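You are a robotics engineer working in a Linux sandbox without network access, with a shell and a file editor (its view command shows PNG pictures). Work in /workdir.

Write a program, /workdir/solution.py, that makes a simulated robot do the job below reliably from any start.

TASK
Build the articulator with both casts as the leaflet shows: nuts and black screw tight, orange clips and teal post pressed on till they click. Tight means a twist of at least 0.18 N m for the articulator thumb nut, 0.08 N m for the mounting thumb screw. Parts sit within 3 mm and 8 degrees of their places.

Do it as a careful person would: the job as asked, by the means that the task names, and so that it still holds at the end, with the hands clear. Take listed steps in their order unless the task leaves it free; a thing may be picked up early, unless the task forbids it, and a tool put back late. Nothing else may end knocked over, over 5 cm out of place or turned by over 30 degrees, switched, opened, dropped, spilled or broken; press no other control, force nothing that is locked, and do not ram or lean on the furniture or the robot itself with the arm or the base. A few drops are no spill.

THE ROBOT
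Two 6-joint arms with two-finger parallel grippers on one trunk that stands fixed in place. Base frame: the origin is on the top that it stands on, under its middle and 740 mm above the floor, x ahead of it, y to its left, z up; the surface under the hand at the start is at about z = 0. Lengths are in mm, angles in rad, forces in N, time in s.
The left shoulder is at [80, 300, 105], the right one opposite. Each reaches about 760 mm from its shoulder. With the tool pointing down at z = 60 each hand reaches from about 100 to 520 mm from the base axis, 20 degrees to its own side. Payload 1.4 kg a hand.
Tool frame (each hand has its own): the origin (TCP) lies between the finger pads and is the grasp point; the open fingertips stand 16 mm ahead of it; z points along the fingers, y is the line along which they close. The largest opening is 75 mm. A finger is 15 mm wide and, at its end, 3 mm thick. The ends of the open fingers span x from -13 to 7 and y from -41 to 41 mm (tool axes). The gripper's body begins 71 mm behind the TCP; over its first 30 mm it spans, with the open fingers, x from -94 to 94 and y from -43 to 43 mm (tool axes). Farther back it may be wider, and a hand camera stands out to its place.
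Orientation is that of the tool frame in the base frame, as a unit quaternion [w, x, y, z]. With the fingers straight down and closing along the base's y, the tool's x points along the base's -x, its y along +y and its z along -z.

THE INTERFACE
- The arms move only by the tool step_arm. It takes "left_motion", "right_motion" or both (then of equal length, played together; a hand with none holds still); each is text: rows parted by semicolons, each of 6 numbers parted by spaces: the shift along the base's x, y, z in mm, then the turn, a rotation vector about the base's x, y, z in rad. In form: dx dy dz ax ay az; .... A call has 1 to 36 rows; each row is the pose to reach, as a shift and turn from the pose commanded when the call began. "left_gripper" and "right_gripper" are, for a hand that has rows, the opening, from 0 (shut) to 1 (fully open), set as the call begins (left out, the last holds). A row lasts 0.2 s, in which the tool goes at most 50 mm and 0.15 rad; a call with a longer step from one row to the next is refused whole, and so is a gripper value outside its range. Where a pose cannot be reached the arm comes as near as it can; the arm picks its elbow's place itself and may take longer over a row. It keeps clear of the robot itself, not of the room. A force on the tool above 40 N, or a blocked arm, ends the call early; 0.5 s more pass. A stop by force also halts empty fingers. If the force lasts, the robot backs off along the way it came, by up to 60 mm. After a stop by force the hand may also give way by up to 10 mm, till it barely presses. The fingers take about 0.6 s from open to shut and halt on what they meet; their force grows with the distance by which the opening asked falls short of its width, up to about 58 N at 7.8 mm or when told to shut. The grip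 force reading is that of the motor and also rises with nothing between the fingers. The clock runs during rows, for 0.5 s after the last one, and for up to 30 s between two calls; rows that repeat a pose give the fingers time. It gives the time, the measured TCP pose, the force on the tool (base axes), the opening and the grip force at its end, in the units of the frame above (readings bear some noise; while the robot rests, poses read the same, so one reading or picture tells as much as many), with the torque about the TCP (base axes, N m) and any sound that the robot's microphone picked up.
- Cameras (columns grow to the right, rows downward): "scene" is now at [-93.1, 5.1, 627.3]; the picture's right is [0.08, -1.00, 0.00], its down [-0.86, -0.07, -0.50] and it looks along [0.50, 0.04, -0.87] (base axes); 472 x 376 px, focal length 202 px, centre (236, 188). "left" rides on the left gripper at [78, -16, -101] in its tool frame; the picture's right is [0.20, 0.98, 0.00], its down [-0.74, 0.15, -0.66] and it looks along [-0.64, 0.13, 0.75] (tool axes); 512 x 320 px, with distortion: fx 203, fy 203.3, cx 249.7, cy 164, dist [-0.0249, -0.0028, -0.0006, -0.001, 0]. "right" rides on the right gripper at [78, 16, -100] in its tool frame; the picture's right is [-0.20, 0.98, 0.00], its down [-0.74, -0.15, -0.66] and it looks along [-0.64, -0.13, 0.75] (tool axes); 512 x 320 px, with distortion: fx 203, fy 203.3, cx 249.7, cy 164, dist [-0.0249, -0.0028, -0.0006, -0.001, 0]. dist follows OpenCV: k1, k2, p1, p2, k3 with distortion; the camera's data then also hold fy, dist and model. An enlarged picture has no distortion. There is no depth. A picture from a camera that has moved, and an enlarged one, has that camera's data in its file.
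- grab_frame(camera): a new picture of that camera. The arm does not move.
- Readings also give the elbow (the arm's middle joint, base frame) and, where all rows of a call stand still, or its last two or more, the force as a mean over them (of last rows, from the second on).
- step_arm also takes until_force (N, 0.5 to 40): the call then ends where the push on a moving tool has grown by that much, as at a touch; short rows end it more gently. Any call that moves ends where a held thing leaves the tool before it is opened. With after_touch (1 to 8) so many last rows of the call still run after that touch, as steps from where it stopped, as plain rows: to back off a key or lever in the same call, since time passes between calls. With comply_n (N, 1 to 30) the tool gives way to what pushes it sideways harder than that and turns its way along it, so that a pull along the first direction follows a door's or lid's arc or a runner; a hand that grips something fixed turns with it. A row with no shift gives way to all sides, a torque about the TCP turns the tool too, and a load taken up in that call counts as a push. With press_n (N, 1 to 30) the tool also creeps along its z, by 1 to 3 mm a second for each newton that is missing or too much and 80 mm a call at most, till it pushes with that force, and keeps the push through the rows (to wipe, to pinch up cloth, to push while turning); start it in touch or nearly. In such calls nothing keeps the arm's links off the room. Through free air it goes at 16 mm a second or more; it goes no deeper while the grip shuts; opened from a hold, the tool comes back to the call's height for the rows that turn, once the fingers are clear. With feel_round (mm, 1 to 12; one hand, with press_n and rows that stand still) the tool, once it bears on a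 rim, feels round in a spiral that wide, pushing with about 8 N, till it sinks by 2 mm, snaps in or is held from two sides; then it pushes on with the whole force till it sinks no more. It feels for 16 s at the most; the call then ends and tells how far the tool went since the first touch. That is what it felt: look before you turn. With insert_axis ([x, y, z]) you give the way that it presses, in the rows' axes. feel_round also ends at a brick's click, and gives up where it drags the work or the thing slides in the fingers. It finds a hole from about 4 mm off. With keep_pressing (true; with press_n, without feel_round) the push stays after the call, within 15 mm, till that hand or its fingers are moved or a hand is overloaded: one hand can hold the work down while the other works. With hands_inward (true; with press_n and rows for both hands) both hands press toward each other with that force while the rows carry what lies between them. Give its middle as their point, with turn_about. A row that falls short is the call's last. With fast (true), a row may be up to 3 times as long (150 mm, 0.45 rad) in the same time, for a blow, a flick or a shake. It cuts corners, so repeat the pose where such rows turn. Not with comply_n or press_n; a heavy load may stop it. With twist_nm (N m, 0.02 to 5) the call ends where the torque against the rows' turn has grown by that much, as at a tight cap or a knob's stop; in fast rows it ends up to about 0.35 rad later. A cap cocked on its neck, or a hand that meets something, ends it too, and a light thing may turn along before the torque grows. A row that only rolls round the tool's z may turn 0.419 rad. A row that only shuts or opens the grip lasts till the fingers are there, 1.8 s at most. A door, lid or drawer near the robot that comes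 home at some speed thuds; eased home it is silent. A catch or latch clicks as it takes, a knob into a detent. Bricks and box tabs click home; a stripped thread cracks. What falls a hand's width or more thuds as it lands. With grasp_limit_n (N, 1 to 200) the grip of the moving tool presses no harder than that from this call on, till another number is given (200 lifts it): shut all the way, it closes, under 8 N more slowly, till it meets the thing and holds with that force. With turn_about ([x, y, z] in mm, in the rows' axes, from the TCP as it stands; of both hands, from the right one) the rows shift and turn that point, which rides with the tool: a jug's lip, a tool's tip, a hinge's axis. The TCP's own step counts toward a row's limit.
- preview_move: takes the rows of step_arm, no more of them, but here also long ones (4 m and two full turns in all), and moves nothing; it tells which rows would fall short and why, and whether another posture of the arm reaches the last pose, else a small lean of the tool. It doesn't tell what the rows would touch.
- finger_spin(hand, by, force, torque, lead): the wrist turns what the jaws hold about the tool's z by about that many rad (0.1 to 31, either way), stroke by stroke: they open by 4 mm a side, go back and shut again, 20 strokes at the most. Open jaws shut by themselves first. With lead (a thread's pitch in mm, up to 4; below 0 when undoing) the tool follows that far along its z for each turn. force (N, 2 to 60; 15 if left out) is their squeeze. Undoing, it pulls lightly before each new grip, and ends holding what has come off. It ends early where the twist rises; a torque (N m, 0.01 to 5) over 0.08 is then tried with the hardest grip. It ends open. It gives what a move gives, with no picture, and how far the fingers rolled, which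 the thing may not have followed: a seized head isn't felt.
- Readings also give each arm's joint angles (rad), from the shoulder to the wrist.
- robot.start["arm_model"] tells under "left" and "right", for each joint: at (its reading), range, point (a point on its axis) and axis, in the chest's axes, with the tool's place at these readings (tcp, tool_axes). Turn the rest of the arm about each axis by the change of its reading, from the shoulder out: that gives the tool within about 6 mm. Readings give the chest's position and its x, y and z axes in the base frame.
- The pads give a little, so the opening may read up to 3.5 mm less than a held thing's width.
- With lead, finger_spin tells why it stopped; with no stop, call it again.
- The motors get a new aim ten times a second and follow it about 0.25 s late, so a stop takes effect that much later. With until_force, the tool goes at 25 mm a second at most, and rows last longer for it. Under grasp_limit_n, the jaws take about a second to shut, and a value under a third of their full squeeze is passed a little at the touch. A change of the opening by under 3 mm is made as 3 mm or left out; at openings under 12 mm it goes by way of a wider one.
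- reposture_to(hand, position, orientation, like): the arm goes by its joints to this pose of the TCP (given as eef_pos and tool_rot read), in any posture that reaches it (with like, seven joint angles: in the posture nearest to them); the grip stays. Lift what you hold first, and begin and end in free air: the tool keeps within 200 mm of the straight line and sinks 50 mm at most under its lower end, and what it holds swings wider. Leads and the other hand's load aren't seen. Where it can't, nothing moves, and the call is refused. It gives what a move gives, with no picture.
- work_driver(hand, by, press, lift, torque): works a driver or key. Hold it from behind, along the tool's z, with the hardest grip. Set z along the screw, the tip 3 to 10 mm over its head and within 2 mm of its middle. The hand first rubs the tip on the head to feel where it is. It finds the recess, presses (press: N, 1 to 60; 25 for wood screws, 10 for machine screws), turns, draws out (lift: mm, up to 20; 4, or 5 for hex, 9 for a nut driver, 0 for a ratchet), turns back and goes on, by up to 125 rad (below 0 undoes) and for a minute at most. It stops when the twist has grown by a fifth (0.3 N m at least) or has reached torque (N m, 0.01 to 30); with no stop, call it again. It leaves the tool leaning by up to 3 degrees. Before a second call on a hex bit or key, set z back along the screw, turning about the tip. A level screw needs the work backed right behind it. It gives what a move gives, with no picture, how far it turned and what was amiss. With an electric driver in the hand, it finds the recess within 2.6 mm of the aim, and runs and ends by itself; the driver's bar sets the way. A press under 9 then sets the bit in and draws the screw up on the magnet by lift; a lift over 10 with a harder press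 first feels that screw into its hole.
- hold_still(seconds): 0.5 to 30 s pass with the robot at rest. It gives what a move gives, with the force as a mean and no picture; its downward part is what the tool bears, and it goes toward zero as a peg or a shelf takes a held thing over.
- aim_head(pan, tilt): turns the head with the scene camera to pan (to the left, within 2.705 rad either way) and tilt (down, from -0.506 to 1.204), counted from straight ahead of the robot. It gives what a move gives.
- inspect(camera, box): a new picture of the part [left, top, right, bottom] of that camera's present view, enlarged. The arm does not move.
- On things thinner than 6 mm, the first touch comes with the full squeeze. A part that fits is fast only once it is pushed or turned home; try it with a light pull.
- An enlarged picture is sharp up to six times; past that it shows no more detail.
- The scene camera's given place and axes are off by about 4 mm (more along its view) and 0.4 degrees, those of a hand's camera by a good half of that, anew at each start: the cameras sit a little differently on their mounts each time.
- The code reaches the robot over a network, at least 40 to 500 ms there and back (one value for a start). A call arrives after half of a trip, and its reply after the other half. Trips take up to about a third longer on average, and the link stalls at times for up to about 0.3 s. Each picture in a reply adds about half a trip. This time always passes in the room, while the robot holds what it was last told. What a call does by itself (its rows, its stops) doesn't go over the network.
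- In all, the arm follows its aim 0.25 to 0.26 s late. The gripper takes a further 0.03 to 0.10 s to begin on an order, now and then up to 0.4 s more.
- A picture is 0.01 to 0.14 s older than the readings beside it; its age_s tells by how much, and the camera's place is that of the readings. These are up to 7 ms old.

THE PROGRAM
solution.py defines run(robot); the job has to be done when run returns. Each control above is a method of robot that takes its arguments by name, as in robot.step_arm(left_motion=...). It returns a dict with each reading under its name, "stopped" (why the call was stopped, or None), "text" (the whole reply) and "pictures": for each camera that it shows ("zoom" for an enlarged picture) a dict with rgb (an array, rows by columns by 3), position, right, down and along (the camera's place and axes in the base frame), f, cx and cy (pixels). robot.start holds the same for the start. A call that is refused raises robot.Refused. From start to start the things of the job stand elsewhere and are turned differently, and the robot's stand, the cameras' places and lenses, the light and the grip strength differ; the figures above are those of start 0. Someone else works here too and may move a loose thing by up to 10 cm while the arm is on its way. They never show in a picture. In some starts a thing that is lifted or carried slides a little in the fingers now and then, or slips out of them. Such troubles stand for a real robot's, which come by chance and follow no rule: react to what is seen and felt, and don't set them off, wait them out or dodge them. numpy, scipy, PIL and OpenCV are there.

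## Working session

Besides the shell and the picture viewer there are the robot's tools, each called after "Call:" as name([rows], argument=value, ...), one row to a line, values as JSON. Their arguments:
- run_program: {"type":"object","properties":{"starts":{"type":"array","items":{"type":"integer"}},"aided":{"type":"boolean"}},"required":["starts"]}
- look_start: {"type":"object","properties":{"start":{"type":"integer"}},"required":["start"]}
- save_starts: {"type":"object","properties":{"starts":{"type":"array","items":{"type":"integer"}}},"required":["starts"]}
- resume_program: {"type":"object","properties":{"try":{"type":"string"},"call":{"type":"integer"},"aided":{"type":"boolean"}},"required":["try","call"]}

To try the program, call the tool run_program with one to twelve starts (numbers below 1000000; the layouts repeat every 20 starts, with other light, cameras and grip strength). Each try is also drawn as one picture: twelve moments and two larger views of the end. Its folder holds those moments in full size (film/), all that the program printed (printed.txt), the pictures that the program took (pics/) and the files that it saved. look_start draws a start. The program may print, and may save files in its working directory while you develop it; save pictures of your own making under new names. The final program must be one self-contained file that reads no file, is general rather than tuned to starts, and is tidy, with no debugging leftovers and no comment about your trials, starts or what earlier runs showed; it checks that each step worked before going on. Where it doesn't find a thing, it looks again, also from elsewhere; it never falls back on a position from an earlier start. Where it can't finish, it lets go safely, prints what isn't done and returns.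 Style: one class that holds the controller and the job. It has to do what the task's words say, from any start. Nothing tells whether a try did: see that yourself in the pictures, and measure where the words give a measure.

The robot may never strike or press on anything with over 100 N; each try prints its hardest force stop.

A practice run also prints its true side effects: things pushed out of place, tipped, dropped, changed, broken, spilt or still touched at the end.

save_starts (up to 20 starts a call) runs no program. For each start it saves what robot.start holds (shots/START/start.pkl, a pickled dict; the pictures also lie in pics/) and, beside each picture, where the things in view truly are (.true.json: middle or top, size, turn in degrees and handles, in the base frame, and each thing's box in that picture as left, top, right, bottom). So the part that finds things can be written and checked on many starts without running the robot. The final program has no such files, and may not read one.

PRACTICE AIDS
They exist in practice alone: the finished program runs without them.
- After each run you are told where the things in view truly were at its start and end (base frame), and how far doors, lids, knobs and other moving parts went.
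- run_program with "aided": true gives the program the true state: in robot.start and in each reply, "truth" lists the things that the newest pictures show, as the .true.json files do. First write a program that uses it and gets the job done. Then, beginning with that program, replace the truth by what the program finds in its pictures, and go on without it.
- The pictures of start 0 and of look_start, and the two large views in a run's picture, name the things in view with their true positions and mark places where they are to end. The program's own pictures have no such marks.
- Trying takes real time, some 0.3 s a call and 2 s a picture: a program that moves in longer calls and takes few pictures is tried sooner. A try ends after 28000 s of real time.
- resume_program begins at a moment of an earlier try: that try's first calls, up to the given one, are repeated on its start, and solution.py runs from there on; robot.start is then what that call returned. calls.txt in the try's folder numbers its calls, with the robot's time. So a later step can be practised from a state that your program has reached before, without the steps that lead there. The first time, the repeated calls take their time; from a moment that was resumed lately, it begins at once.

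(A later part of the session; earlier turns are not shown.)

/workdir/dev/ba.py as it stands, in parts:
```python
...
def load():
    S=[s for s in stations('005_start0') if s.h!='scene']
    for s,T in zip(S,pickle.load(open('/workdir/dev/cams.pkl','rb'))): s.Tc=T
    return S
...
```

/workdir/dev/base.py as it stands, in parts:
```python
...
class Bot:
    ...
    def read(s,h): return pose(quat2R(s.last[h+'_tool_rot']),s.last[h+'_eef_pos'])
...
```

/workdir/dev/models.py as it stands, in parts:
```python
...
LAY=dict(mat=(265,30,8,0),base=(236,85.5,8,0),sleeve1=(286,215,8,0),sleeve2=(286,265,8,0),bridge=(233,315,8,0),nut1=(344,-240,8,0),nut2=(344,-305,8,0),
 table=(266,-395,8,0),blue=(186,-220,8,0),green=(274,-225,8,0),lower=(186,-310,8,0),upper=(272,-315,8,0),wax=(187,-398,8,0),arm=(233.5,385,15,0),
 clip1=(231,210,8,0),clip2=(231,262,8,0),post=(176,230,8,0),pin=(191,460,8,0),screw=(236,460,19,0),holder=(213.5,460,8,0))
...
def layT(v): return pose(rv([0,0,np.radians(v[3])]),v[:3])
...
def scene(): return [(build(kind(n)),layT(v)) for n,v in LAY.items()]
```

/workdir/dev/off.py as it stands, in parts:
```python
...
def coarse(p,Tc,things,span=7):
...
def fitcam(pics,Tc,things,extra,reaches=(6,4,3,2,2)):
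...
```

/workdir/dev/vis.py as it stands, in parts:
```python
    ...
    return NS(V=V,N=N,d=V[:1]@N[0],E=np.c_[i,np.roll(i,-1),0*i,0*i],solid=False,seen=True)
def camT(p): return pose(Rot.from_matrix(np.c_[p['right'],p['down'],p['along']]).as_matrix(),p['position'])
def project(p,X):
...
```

```bash
mkdir -p /workdir/src; cd /workdir/src; cat > geo.py <<'E'
"""Builds the dental articulator with both casts, in the order of its leaflet.

Every thing is modelled as a few convex solids. One Kalman filter holds the poses of all things together
with the errors of both arms and of the cameras, and is corrected by fitting the models' outlines to the
edges in each picture. Lengths are in mm and angles in rad, unless a name or comment says degrees.
"""
from types import SimpleNamespace as Record

import cv2
import numpy as np

DEG = np.pi / 180


# ---------------------------------------------------------------------------------------------- poses

def turn(vector):
    return cv2.Rodrigues(np.array(vector, float))[0]


def rotvec(rotation):
    return cv2.Rodrigues(np.ascontiguousarray(rotation[:3, :3]))[0].ravel()


def pose(shift=(0, 0, 0), rotation=np.eye(3)):
    result = np.eye(4)
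    result[:3, :3], result[:3, 3] = rotation, shift
    return result


def twist(six):
    return pose(six[:3], turn(six[3:]))


def flat(x, y, z, yaw=0.0):
    return twist([x, y, z, 0, 0, yaw])


def up(height):
    return pose((0, 0, height))


def inverse(frame):
    return pose(-frame[:3, :3].T @ frame[:3, 3], frame[:3, :3].T)


def apply(frame, points):
    return np.asarray(points) @ frame[:3, :3].T + frame[:3, 3]


def skew(v):
    return np.array([[0, -v[2], v[1]], [v[2], 0, -v[0]], [-v[1], v[0], 0]])


def cross(a, b):
    return a[..., [1, 2, 0]] * b[..., [2, 0, 1]] - a[..., [2, 0, 1]] * b[..., [1, 2, 0]]


def adjoint(frame):
    """Carries a twist (shift, turn) from a frame's own axes into those of its parent."""
    result = np.zeros((6, 6))
    result[:3, :3] = result[3:, 3:] = frame[:3, :3]
    result[:3, 3:] = skew(frame[:3, 3]) @ frame[:3, :3]
    return result


def norm(a):
    return np.linalg.norm(a, axis=-1)


def unit(a):
    return a / (norm(a)[..., None] + 1e-12)


def heading(frame):
    return np.arctan2(frame[1, 0], frame[0, 0])


def lean(frame):
    return np.arccos(np.clip(frame[2, 2], -1, 1))


def pointing_down(yaw, tilt):
    """Tool orientation with the fingers down, tilted toward the direction yaw, closing across it."""
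    return turn([0, 0, yaw]) @ turn([0, -tilt, 0]) @ np.diag([-1.0, 1.0, -1.0])


# ---------------------------------------------------------------------------------------------- solids

def circle(radius, centre=(0, 0), corners=40):
    angles = (np.arange(corners) + 0.5) * 2 * np.pi / corners
    return centre + radius * np.c_[np.cos(angles), np.sin(angles)]


def mirrored(*half):
    return np.array(list(half) + [(x, -y) for x, y in half[::-1] if y], float)


def box(length, width, centre=(0, 0)):
    return mirrored((length / 2, width / 2), (-length / 2, width / 2)) + centre


def inset(polygon, depth):
    side = unit(np.roll(polygon, -1, 0) - polygon)
    after = np.c_[side[:, 1], -side[:, 0]]
    before = np.roll(after, 1, 0)
    return polygon - depth * (after + before) / (1 + (after * before).sum(1))[:, None]


def rounded(polygon, radius):
    core = inset(polygon, radius)
    side = np.roll(core, -1, 0) - core
    after = np.arctan2(-side[:, 0], side[:, 1])
    before = np.roll(after, 1)
    angles = before[:, None] + np.linspace(0, 1, 4) * ((after - before) % (2 * np.pi))[:, None]
    return (core[:, None] + radius * np.dstack([np.cos(angles), np.sin(angles)])).reshape(-1, 2)


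def loft(rings, frame=np.eye(4), seen=True, joined=None):
    """A convex solid through rings (polygon, height). It hides what is behind it; its outline is looked
    for in pictures if seen, apart from the rim of a joined end (0: bottom, 1: top)."""
    grid = apply(frame, [np.c_[polygon, np.full(len(polygon), z)] for polygon, z in rings])
    levels, corners = grid.shape[:2]
    following = np.roll(grid, -1, 1)
    walls = cross(following[1:] - grid[:-1], grid[1:] - following[:-1]).reshape(-1, 3)
    normals = unit(np.vstack([walls, -frame[:3, 2], frame[:3, 2]]))
    vertices = grid.reshape(-1, 3)
    vertex = np.arange(levels * corners).reshape(levels, corners)
    wall, cap = vertex[:-1], len(walls)
    edges = np.vstack([
        np.c_[vertex.ravel(), np.roll(vertex, -1, 1).ravel(),
              np.r_[np.full(corners, cap), wall.ravel()], np.r_[wall.ravel(), np.full(corners, cap + 1)]],
        np.c_[wall.ravel(), vertex[1:].ravel(), wall.ravel(), np.roll(wall, 1, 1).ravel()]])
    along = [np.linspace(vertices[a], vertices[b], 1 + int(norm(vertices[a] - vertices[b]) / 5), False)
             for a, b in edges[:, :2]]
    points = np.vstack(along)
    points = points[np.unique(np.round(points / 2.5), axis=0, return_index=True)[1]]
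    if joined is not None:
        edges = edges[(edges[:, 2:] != cap + joined).all(1)]
    return Record(vertices=vertices, normals=normals, offsets=(vertices @ normals.T).max(0), edges=edges,
                  points=points, solid=True, seen=seen)


def prism(polygon, bottom, top, lower_bevel=0.0, upper_bevel=0.0, **options):
    rings = [(inset(polygon, lower_bevel), bottom)] if lower_bevel else []
    rings += [(polygon, bottom + lower_bevel), (polygon, top - upper_bevel)]
    rings += [(inset(polygon, upper_bevel), top)] if upper_bevel else []
    return loft(rings, **options)


def peg(centre, radius, bottom, shoulder, top, tip_radius):
    profile = [(radius, bottom), (radius, shoulder), (tip_radius, top)]
    return loft([(circle(r, centre, 20), z) for r, z in profile], joined=0)


def mark(polygon, height):
    """An outline drawn on an upward face, such as the rim of a hole."""
    index = np.arange(len(polygon))
    return Record(vertices=np.c_[polygon, np.full(len(polygon), height)], normals=np.array([[0, 0, 1.0]]),
                  offsets=np.array([height]), edges=np.c_[index, np.roll(index, -1), 0 * index, 0 * index],
                  points=np.zeros((0, 3)), solid=False, seen=True)


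def shape(*solids):
    points = np.vstack([solid.points for solid in solids])
    return Record(solids=solids, points=points, low=points.min(0), high=points.max(0))


def depth_outside(body, points):
    """How far the nearest of some points, given in the body's frame, lies outside it; 50 at most."""
    near = points[((points > body.low - 25) & (points < body.high + 25)).all(1)]
    if not len(near):
        return 50.0
    return min((near @ s.normals.T - s.offsets).max(1).min() for s in body.solids if s.solid)


def gap(first, first_pose, second, second_pose):
    relative = inverse(first_pose) @ second_pose
    middle = apply(relative, (second.low + second.high) / 2)
    if norm(middle - np.clip(middle, first.low, first.high)) > norm(second.high - second.low) / 2 + 25:
        return 50.0
    return min(depth_outside(first, apply(relative, second.points)),
               depth_outside(second, apply(inverse(relative), first.points)))


def gripper_shape(opening, camera, seen):
    """Fingers, sliders, body and camera of a hand, in its tool frame."""
    sections = [(-52.0, 5.7, -65.2, 3.6, 23.8, 19.6), (-12.8, 5.2, -29.9, 0.7, 7.6, 2.5),
                (14.0, 4.9, -7.0, 0.0, 2.85, 3.25)]
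    solids = []
    for side in (1, -1):
        rings = []
        for z, front, back, inner, front_outer, back_outer in sections:
            ring = np.array([(front, inner), (front, front_outer), (back, back_outer), (back, inner)])
            rings.append((((ring + [0, opening / 2]) * [1, side])[::side], z))
        solids += [loft(rings[:2], seen=False), loft(rings[1:], seen=seen, joined=0),
                   prism(box(78, 32, (-32, side * (opening / 2 + 13))), -76, -52, seen=False)]
    return shape(*solids, prism(box(104, 90, (-43, 0)), -135, -66, seen=False),
                 prism(box(30, 30), -30, -2, frame=camera, seen=False))


def link_shape(length, radius):
    return shape(prism(circle(radius, corners=8), -radius / 2, length + radius / 2, seen=False))


# ---------------------------------------------------------------------------------------------- pictures

def project(view, points):
    """Pixels of points that are given in the camera's frame."""
    depth = np.maximum(points[..., 2], 1e-3)
    x, y = points[..., 0] / depth, points[..., 1] / depth
    if view.distortion is not None:
        k1, k2, p1, p2 = view.distortion[:4]
        r = np.minimum(x * x + y * y, 3.0)
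        radial = 1 + k1 * r + k2 * r * r
        x, y = (x * radial + 2 * p1 * x * y + p2 * (r + 2 * x * x),
                y * radial + 2 * p2 * x * y + p1 * (r + 2 * y * y))
    return np.stack([x, y], -1) * view.focal + view.centre


def in_view(view, points, pixels):
    return ((points[..., 2] > 20) & (norm(points[..., :2]) < 1.7 * points[..., 2])
            & (pixels > 3).all(-1) & (pixels < view.size - 4).all(-1))


def sample(image, pixels):
    listed = pixels.reshape(-1, 2).astype(np.float32)
    padded = np.vstack([listed, np.zeros((1000 - len(listed) % 1000, 2), np.float32)]).reshape(-1, 1000, 2)
    values = cv2.remap(image, padded, None, cv2.INTER_LINEAR, borderMode=cv2.BORDER_REPLICATE)
    return values.reshape((-1,) + image.shape[2:])[:len(listed)].reshape(pixels.shape[:-1] + image.shape[2:])


def make_view(picture, camera):
    rgb = np.asarray(picture["rgb"], np.float32)
    return Record(camera=camera, rgb=rgb, size=np.array(rgb.shape[1::-1]), distortion=picture.get("dist"),
                  focal=np.array([picture["f"], picture.get("fy", picture["f"])]),
                  centre=np.array([picture["cx"], picture["cy"]]) - 0.5,
                  image=cv2.GaussianBlur(22 * np.sqrt(rgb + 10), (0, 0), 0.6), gradients={})


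def camera_pose(picture):
    u, _, vt = np.linalg.svd(np.c_[picture["right"], picture["down"], picture["along"]])
    return pose(picture["position"], u @ vt)


def hidden(points, bodies):
    """Which points (camera frame) lie behind one of the bodies, each a shape and its pose there."""
    result = np.zeros(len(points), bool)
    reach = norm(points)
    for body, frame in bodies:
        middle = apply(frame, (body.low + body.high) / 2)
        near = norm(cross(points, middle)) < reach * norm(body.high - body.low) / 2
        back = inverse(frame)
        for solid in body.solids:
            index = np.flatnonzero(near & ~result)
            if not solid.solid or not len(index):
                continue
            rate = points[index] @ back[:3, :3].T @ solid.normals.T
            crossing = (solid.offsets - 0.05 - solid.normals @ back[:3, 3]) / np.where(rate, rate, 1e-9)
            enters = np.where(rate < 0, crossing, 0).max(1)
            leaves = np.where(rate >= 0, crossing, 1).min(1)
            result[index[(enters < leaves) & (enters < 0.999)]] = True
    return result


def outline(view, body, frame, spacing):
    """Points (camera frame) along a body's outline, with the outward normal of each in the picture."""
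    eye = inverse(frame)[:3, 3]
    rows = [np.zeros((0, 9))]
    for solid in body.solids:
        if not solid.seen:
            continue
        facing = (solid.normals @ eye > solid.offsets)[solid.edges[:, 2:]]
        edges = solid.edges[facing[:, 0] != facing[:, 1] if solid.solid else facing[:, 0]]
        vertices = apply(frame, solid.vertices)
        a, b = vertices[edges[:, 0]], vertices[edges[:, 1]]
        apparent = norm(cross(unit(a + b), b - a)) / np.maximum(np.maximum(a[:, 2], b[:, 2]), 60)
        ends = np.r_[0, np.cumsum(apparent * view.focal[0] / spacing)]
        places = np.arange(0.5, ends[-1])
        k = np.searchsorted(ends, places) - 1
        points = a[k] + ((places - ends[k]) / np.diff(ends)[k])[:, None] * (b - a)[k]
        rows.append(np.c_[points, unit(b - a)[k], unit(points - vertices.mean(0))])
    points, along, outward = np.split(np.vstack(rows), 3, 1)
    pixels = project(view, points)
    normals = unit(project(view, points + 0.01 * along) - pixels)[:, ::-1] * [1, -1]
    normals *= np.where(((project(view, points + 0.01 * outward) - pixels) * normals).sum(1) < 0, -1, 1)[:, None]
    keep = in_view(view, points, pixels)
    return points[keep], normals[keep]


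def find_edges(view, pixels, normals, reach):
    """Offset along its normal from each pixel to the likeliest edge within its reach, and its strength."""
    span = np.ceil(reach.max()) + 1.5
    steps = np.arange(-span, span + 0.1, 0.5)
    line = pixels[:, None] + steps[:, None] * normals[:, None]
    beside = 1.2 * normals[:, None, ::-1] * [1, -1]
    colours = sample(view.image, np.stack([line - beside, line, line + beside])).mean(0)
    strength, steps = norm(colours[:, 4:] - colours[:, :-4]), steps[3:-3]
    left, middle, right = strength[:, :-2], strength[:, 1:-1], strength[:, 2:]
    distance = np.abs(steps) / reach[:, None]
    merit = np.sqrt(middle) * np.exp(-0.8 * distance ** 2) * (middle >= left) * (middle > right) * (distance <= 1)
    best = np.arange(len(pixels)), merit.argmax(1)
    bend = np.minimum(left[best] - 2 * middle[best] + right[best], -1e-6)
    offsets = steps[best[1]] + np.clip(0.25 * (left[best] - right[best]) / bend, -0.25, 0.25)
    return offsets, middle[best] * (merit[best] > 0)


def edge_score(view, pixels, normals, blur):
    """From 0 to 1: how well outlines (last two axes of pixels) lie on edges that run the same way."""
    if blur not in view.gradients:
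        smooth = cv2.GaussianBlur(view.image, (0, 0), blur)
        gx, gy = (cv2.Sobel(smooth, cv2.CV_32F, *order) * blur / 8 for order in ((1, 0), (0, 1)))
        view.gradients[blur] = np.dstack([(gx * gx).sum(2), (gx * gy).sum(2), (gy * gy).sum(2)])
    weights = np.c_[normals[:, 0] ** 2, 2 * normals[:, 0] * normals[:, 1], normals[:, 1] ** 2]
    strength = np.sqrt(np.maximum((sample(view.gradients[blur], pixels) * weights).sum(-1), 0))
    inside = (pixels > 0).all(-1) & (pixels < view.size).all(-1)
    return np.where(inside, strength / (strength + 10), 0.25).mean(-1)


def tints(rgb, reference):
    """Colours as red against green, blue against green and lightness, all relative to a reference."""
    ratio = np.log(rgb + 12) - np.log(reference + 12)
    return np.stack([ratio[..., 0] - ratio[..., 1], ratio[..., 2] - ratio[..., 1], ratio.mean(-1)], -1)
E
cat > kit.py <<'E'


# ---------------------------------------------------------------------------------------------- the kit

def kind(name, *solids, **facts):
    """A kind of part. Its frame is at its foot; x points to the articulator's back when it is built in.

    symmetry  how many turns about z look alike; 0 for a round part
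    rest      height of its foot over the mat where it lies ready
    rough     how far its true outline may lie from the model's
    colour    middle and spread of its tint, relative to the mat's
    grips     (direction in degrees, x, width) of each way to take it; direction None means any
    tips      height of the fingertips over its foot when it is held
    squeeze   grip force in N
    tilt      the best tilt of the hand, in degrees
    entry     how far over its seat it first meets what guides it
    span      distance from its axis of the features that must meet
    fastening how it is made fast, and with how many N or N m
    """
    usual = dict(symmetry=1, rest=0.0, rough=0.1, squeeze=30, tilt=15, span=0.0, fastening=None)
    return Record(name=name, shape=shape(*solids), **{**usual, **facts})


BOTH = (1, -1)
CAST = mirrored((25, 20), (20, 27), (8, 29.5), (-19, 22), (-29, 0))
TEETH = mirrored((17, 26), (0, 24), (-14, 17), (-23, 5))
KEY = mirrored((9.5, 12), (-9.5, 4.7))
CAST_GRIPS = [(0, 8, 59), (180, 8, 59), (90, -2, 54), (-90, -2, 54)]
GREY = ((0.25, -0.2, 0.3), (0.13, 0.13, 0.5))
WHITE = ((0.25, -0.25, 0.5), (0.13, 0.13, 0.4))
DARK = ((0.2, -0.17, -0.7), (0.16, 0.16, 0.4))

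MAT = kind("mat", prism(rounded(box(239.9, 959.6), 3), -5, 0, 0, 2.1), symmetry=2, rough=0.5)
BASE = kind(
    "base", prism(rounded(mirrored((95.8, 77.8), (51.7, 77.8), (-81.8, 23.9)), 7.7), 0, 13.9, 2.5, 0.8),
    *(peg((74, 60 * s), 4, 13.9, 103.8, 105, 2.8) for s in BOTH),
    *(peg((0, 18 * s), 3.05, 13.9, 16.2, 21, 1.5) for s in BOTH), peg((-62, 0), 4.1, 13.9, 14.4, 21, 2.5),
    colour=DARK, rough=0.15)
HOLDER = kind("holder", prism(box(75.6, 31.3), 0, 21.4), symmetry=2, colour=DARK, rough=0.4)
SLEEVE = kind(
    "sleeve", prism(circle(9.56), 0, 62, 0.67, 0.67), mark(circle(4.43), 62),
    symmetry=0, colour=GREY, grips=[(None, 0, 19)], tips=36, entry=91)
BRIDGE = kind(
    "bridge", prism(rounded(box(150, 24), 5.7), 0, 12, 0.55, 0.55),
    *(mark(circle(4.47, (60 * s, 0)), 12) for s in BOTH),
    *(loft([(box(8.1, 6.1, (20 * s, 7.5 * t)), 12), (box(8.1, 6.1, (20 * s, 7.5 * t)), 33),
            (box(5.7, 2.2, (20 * s, 8.3 * t)), 36)], joined=0) for s in BOTH for t in BOTH),
    symmetry=2, colour=GREY, grips=[(0, 0, 24), (180, 0, 24)], tips=1.5, squeeze=45, entry=29, span=60)
NUT = kind(
    "thumb nut", prism(circle(13.8), 5.1, 15, 0.1, 1.1), prism(circle(9.2), 0, 5.1, 0.3, joined=1),
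    mark(circle(4.3), 15), symmetry=0, rough=0.2, colour=((0.45, -0.9, -0.1), (0.15, 0.25, 0.35)),
    grips=[(None, 0, 27.6)], tips=3, entry=17, fastening=("spin", 0.26))
LOWER_PLATE = kind(
    "lower plate", prism(circle(27.95, corners=60), 0, 10, 0.1, 1),
    *(mark(circle(3.32, (0, 18 * s)), 10) for s in BOTH), prism(KEY, 10, 15, 0, 1.3, seen=False),
    mark(inset(KEY, 1.3), 15), colour=((-0.3, 0.28, -0.1), (0.18, 0.14, 0.35)),
    grips=[(None, 0, 56)], tips=1.5, entry=7, span=18)
TABLE = kind(
    "pin table", prism(circle(16), 0, 13.5, 0.9, 0.8),
    symmetry=0, rough=0.2, colour=WHITE, grips=[(None, 0, 32)], tips=2, entry=7)
LOWER_CAST = kind(
    "lower cast", prism(CAST, 0, 16.1, 0.9, 0.8), prism(TEETH, 16.1, 28, seen=False),
    colour=((0.33, -0.7, 0.2), (0.12, 0.2, 0.35)), grips=CAST_GRIPS, tips=3, entry=5, span=12)
WAX = kind(
    "wax bite", prism(rounded(mirrored((16.8, 28.5), (-3, 27.2), (-17.6, 19.9), (-25.3, 8.1)), 4.3), 0, 9, 0.7),
    rough=0.25, colour=((1.3, 0.55, -0.25), (0.5, 0.35, 0.45)), tips=1.5, squeeze=6, entry=5, span=20,
    grips=[(0, 8, 56), (180, 8, 56), (90, -4, 42), (-90, -4, 42)])
UPPER_CAST = kind(
    "upper cast", prism(CAST, 12.3, 28.2, 0.4, 0.7), prism(TEETH, 0, 12.3, seen=False),
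    prism(KEY, 28.2, 33, 0, 1.3, seen=False), colour=WHITE, grips=CAST_GRIPS, tips=13, entry=5, span=20)
UPPER_PLATE = kind(
    "upper plate", prism(circle(27.97, corners=60), 0, 12.4, 0.15, 1.5), mark(circle(6.3), 12.4),
    mark(mirrored((-13, 6.2), (-25.4, 0)), 12.4), colour=((-0.55, -0.55, -0.1), (0.3, 0.17, 0.35)),
    grips=[(None, 0, 56)], tips=2, entry=5, span=12)
ARM = kind(
    "upper arm", prism(rounded(box(155, 30.5, (1.5, 0)), 3.9), 0, 8, 0.45, 0.45),
    prism(circle(3.35, corners=20), -30.1, 30.1, 0.5, 0.5, frame=twist([74.6, 0, 4, 90 * DEG, 0, 0])),
    peg((40, 0), 3.5, 8, 13.5, 15.7, 2.2), mark(circle(4.8), 8), mark(circle(5.3, (-62, 0)), 8),
    rest=7, rough=0.15, colour=GREY, grips=[(0, 4, 30.5), (180, 4, 30.5)], tips=1, squeeze=50, entry=20, span=74)
CLIP = kind(
    "clip", prism(rounded(box(27.9, 15.05), 2.9), 0, 13.1, 0.75, 0.75),
    symmetry=2, colour=((0.85, -1.0, 0.0), (0.25, 0.35, 0.4)), grips=[(0, 0, 15), (180, 0, 15)],
    tips=2.5, squeeze=200, tilt=10, entry=10, span=10, fastening=("press", 32))
POST = kind(
    "post", prism(circle(7.44), 0, 28, 0.35, 2.1),
    symmetry=0, colour=((-0.75, -0.22, -0.1), (0.4, 0.13, 0.4)), grips=[(None, 0, 15)],
    tips=10, squeeze=200, tilt=10, entry=8, fastening=("press", 32))
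PIN = kind(
    "incisal pin", prism(circle(7.45), 77.9, 96, 1.7, 1.7), prism(circle(3.5, corners=20), 0, 77.9, 1, joined=1),
    symmetry=0, colour=((1.35, -0.25, -0.15), (0.45, 0.25, 0.45)), grips=[(None, 0, 15)], tips=77, entry=73)
SCREW = kind(
    "thumb screw", prism(circle(13.2), 14.4, 26, 0.9, 0.9), prism(circle(3, corners=20), 0, 14.4, 1, joined=1),
    symmetry=0, rest=10.5, rough=0.2, colour=DARK, grips=[(None, 0, 26.4)], tips=16, entry=14.4,
    fastening=("spin", 0.13))

# The leaflet's order: each part with its place on the base as x, y, z and a turn in degrees.
LEAFLET = [
    (SLEEVE, 74, -60, 14, 0), (SLEEVE, 74, 60, 14, 0), (BRIDGE, 74, 0, 76, 90),
    (NUT, 74, 60, 88, 0), (NUT, 74, -60, 88, 0), (LOWER_PLATE, 0, 0, 14, 0), (TABLE, -62, 0, 14, 0),
    (LOWER_CAST, 0, 0, 24, 0), (WAX, 0, 0, 48, 0), (UPPER_CAST, 0, 0, 53, 0), (UPPER_PLATE, 0, 0, 81, 0),
    (ARM, 0, 0, 93, 0), (CLIP, 74, -20, 102, 0), (CLIP, 74, 20, 102, 0),
    (POST, 40, 0, 101, 0), (PIN, -62, 0, 27, 0), (SCREW, 0, 0, 86.6, 0)]
E
cd ../dev; cat > colours.py <<'E'
import sys,pickle; sys.path.insert(0,'.')
import off, view as V, models
exec(open('../src/geo.py').read()+open('../src/kit.py').read())
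np.set_printoptions(precision=2,suppress=True,linewidth=200)
K=dict(base=BASE,holder=HOLDER,sleeve1=SLEEVE,sleeve2=SLEEVE,bridge=BRIDGE,nut1=NUT,blue=LOWER_PLATE,table=TABLE,lower=LOWER_CAST,wax=WAX,upper=UPPER_CAST,green=UPPER_PLATE,arm=ARM,clip1=CLIP,post=POST,pin=PIN,screw=SCREW)
P={n:models.layT(models.LAY[n]) for n in K}; M=models.layT(models.LAY['mat'])
def stats(views):
    out={n:[] for n in K}; refs=[]
    for p,Tc,ex in views:
        v=make_view(p,None); B=[(K[n].shape,inverse(Tc)@P[n]) for n in K]+ex
        g=apply(inverse(Tc)@M,np.c_[np.random.uniform(-110,110,3000),np.random.uniform(-470,470,3000),np.zeros(3000)]); px=project(v,g); k=in_view(v,g,px)&~hidden(g,B)
        if k.sum()<50: continue
        ref=np.median(sample(v.rgb,px[k]),0); refs.append(ref)
        for n in K:
            s=K[n].shape.solids[0]; c=s.vertices.mean(0); X=apply(inverse(Tc)@P[n],c+.65*(s.points-c)); px=project(v,X); k=in_view(v,X,px)&~hidden(X,[b for b in B if b[0] is not K[n].shape])
            if k.mean()>.7: out[n].append(tints(sample(v.rgb,px[k]),ref)[::max(1,k.sum()//50)])
    print('mat',np.percentile(refs,[0,50,100],axis=0).round().tolist())
    for n in K:
        if out[n]: print(n.ljust(8),len(out[n]),*np.percentile(np.vstack(out[n]),[12,50,88],axis=0).T)
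S=V.load()[:34]; mo=pickle.load(open('mount.pkl','rb'))
stats([(p,s.Tc,[(gripper_shape(75,mo[s.h],False),inverse(mo[s.h]))]) for s in S if s.h!='scene' for p in s.pics])
vs=[]
for i in range(20):
    p=pickle.load(open(f'../shots/{i}/start.pkl','rb'))['pictures']['scene']; th=models.scene()
    Tc=off.fitcam([p],off.coarse(p,off.camT(p),th,1.6),th,lambda T:[],(2,1.5,1.5))[0]; vs.append((p,Tc,[]))
stats(vs)
E
python3 colours.py
```

```text
mat [[75.0, 95.0, 111.0], [91.0, 115.0, 137.0], [117.0, 150.0, 177.0]]
base     24 [0.11 0.13 0.14] [-0.12 -0.1  -0.09] [-0.46 -0.38 -0.29]
holder   8 [-0.    0.04  0.06] [-0.07 -0.04 -0.01] [-1.11 -0.8  -0.41]
sleeve1  24 [0.12 0.14 0.16] [-0.12 -0.1  -0.08] [-0.07  0.08  0.23]
sleeve2  17 [0.12 0.15 0.16] [-0.12 -0.1  -0.08] [-0.09  0.06  0.2 ]
bridge   16 [0.13 0.15 0.17] [-0.12 -0.11 -0.08] [-0.12  0.33  0.53]
nut1     21 [0.23 0.34 0.36] [-0.77 -0.69 -0.58] [-0.46 -0.06  0.09]
blue     17 [-0.36 -0.31 -0.27] [0.31 0.33 0.35] [-0.17 -0.05  0.01]
table    11 [0.17 0.19 0.2 ] [-0.17 -0.17 -0.15] [0.15 0.6  0.68]
lower    14 [0.24 0.25 0.27] [-0.56 -0.51 -0.48] [-0.06  0.2   0.42]
wax      9 [0.85 0.88 0.91] [0.35 0.38 0.4 ] [0.01 0.11 0.17]
upper    18 [0.17 0.19 0.21] [-0.18 -0.18 -0.16] [0.22 0.57 0.68]
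green    24 [-0.61 -0.54 -0.42] [-0.57 -0.54 -0.47] [-0.22 -0.11 -0.02]
arm      11 [0.16 0.16 0.17] [-0.13 -0.12 -0.11] [0.41 0.52 0.57]
clip1    29 [0.62 0.64 0.66] [-0.93 -0.87 -0.78] [-0.4   0.03  0.12]
post     21 [-0.86 -0.79 -0.7 ] [-0.14 -0.13 -0.1 ] [-0.63 -0.4  -0.06]
pin      11 [0.98 1.08 1.12] [-0.27 -0.23 -0.2 ] [-0.47 -0.36 -0.16]
screw    17 [0.13 0.16 0.17] [-0.16 -0.14 -0.11] [-1.09 -0.64 -0.54]
mat [[80.0, 96.0, 109.0], [90.0, 108.0, 124.0], [101.0, 122.0, 146.0]]
base     20 [0.11 0.12 0.14] [-0.11 -0.1  -0.09] [-0.41 -0.36 -0.32]
holder   20 [0.09 0.17 0.19] [-0.15 -0.14 -0.09] [-0.38  0.64  0.68]
sleeve1  20 [0.13 0.14 0.16] [-0.13 -0.11 -0.09] [0.03 0.16 0.29]
sleeve2  20 [0.13 0.15 0.17] [-0.13 -0.11 -0.1 ] [0.   0.13 0.26]
bridge   20 [0.15 0.16 0.17] [-0.12 -0.11 -0.1 ] [0.15 0.42 0.49]
nut1     20 [0.25 0.3  0.34] [-0.66 -0.56 -0.47] [-0.45 -0.19 -0.06]
blue     20 [-0.36 -0.33 -0.29] [0.32 0.34 0.36] [-0.15 -0.09 -0.05]
table    20 [0.16 0.18 0.19] [-0.17 -0.16 -0.14] [0.13 0.55 0.68]
lower    20 [0.24 0.25 0.26] [-0.57 -0.51 -0.48] [0.07 0.23 0.36]
wax      20 [0.17 0.18 0.19] [-0.15 -0.14 -0.13] [0.45 0.55 0.62]
upper    20 [0.18 0.19 0.2 ] [-0.18 -0.18 -0.17] [0.47 0.59 0.63]
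green    20 [-0.65 -0.62 -0.33] [-0.59 -0.57 -0.45] [-0.21 -0.18 -0.07]
arm      20 [0.16 0.17 0.19] [-0.15 -0.14 -0.11] [0.42 0.47 0.53]
clip1    20 [0.53 0.57 0.62] [-0.75 -0.62 -0.51] [-0.05  0.12  0.2 ]
post     20 [-0.78 -0.61 -0.5 ] [-0.13 -0.11 -0.09] [-0.64 -0.36  0.02]
pin      20 [0.88 1.03 1.15] [-0.46 -0.37 -0.26] [-0.55 -0.41 -0.12]
screw    20 [0.17 0.18 0.19] [-0.15 -0.14 -0.13] [0.61 0.65 0.68]
```

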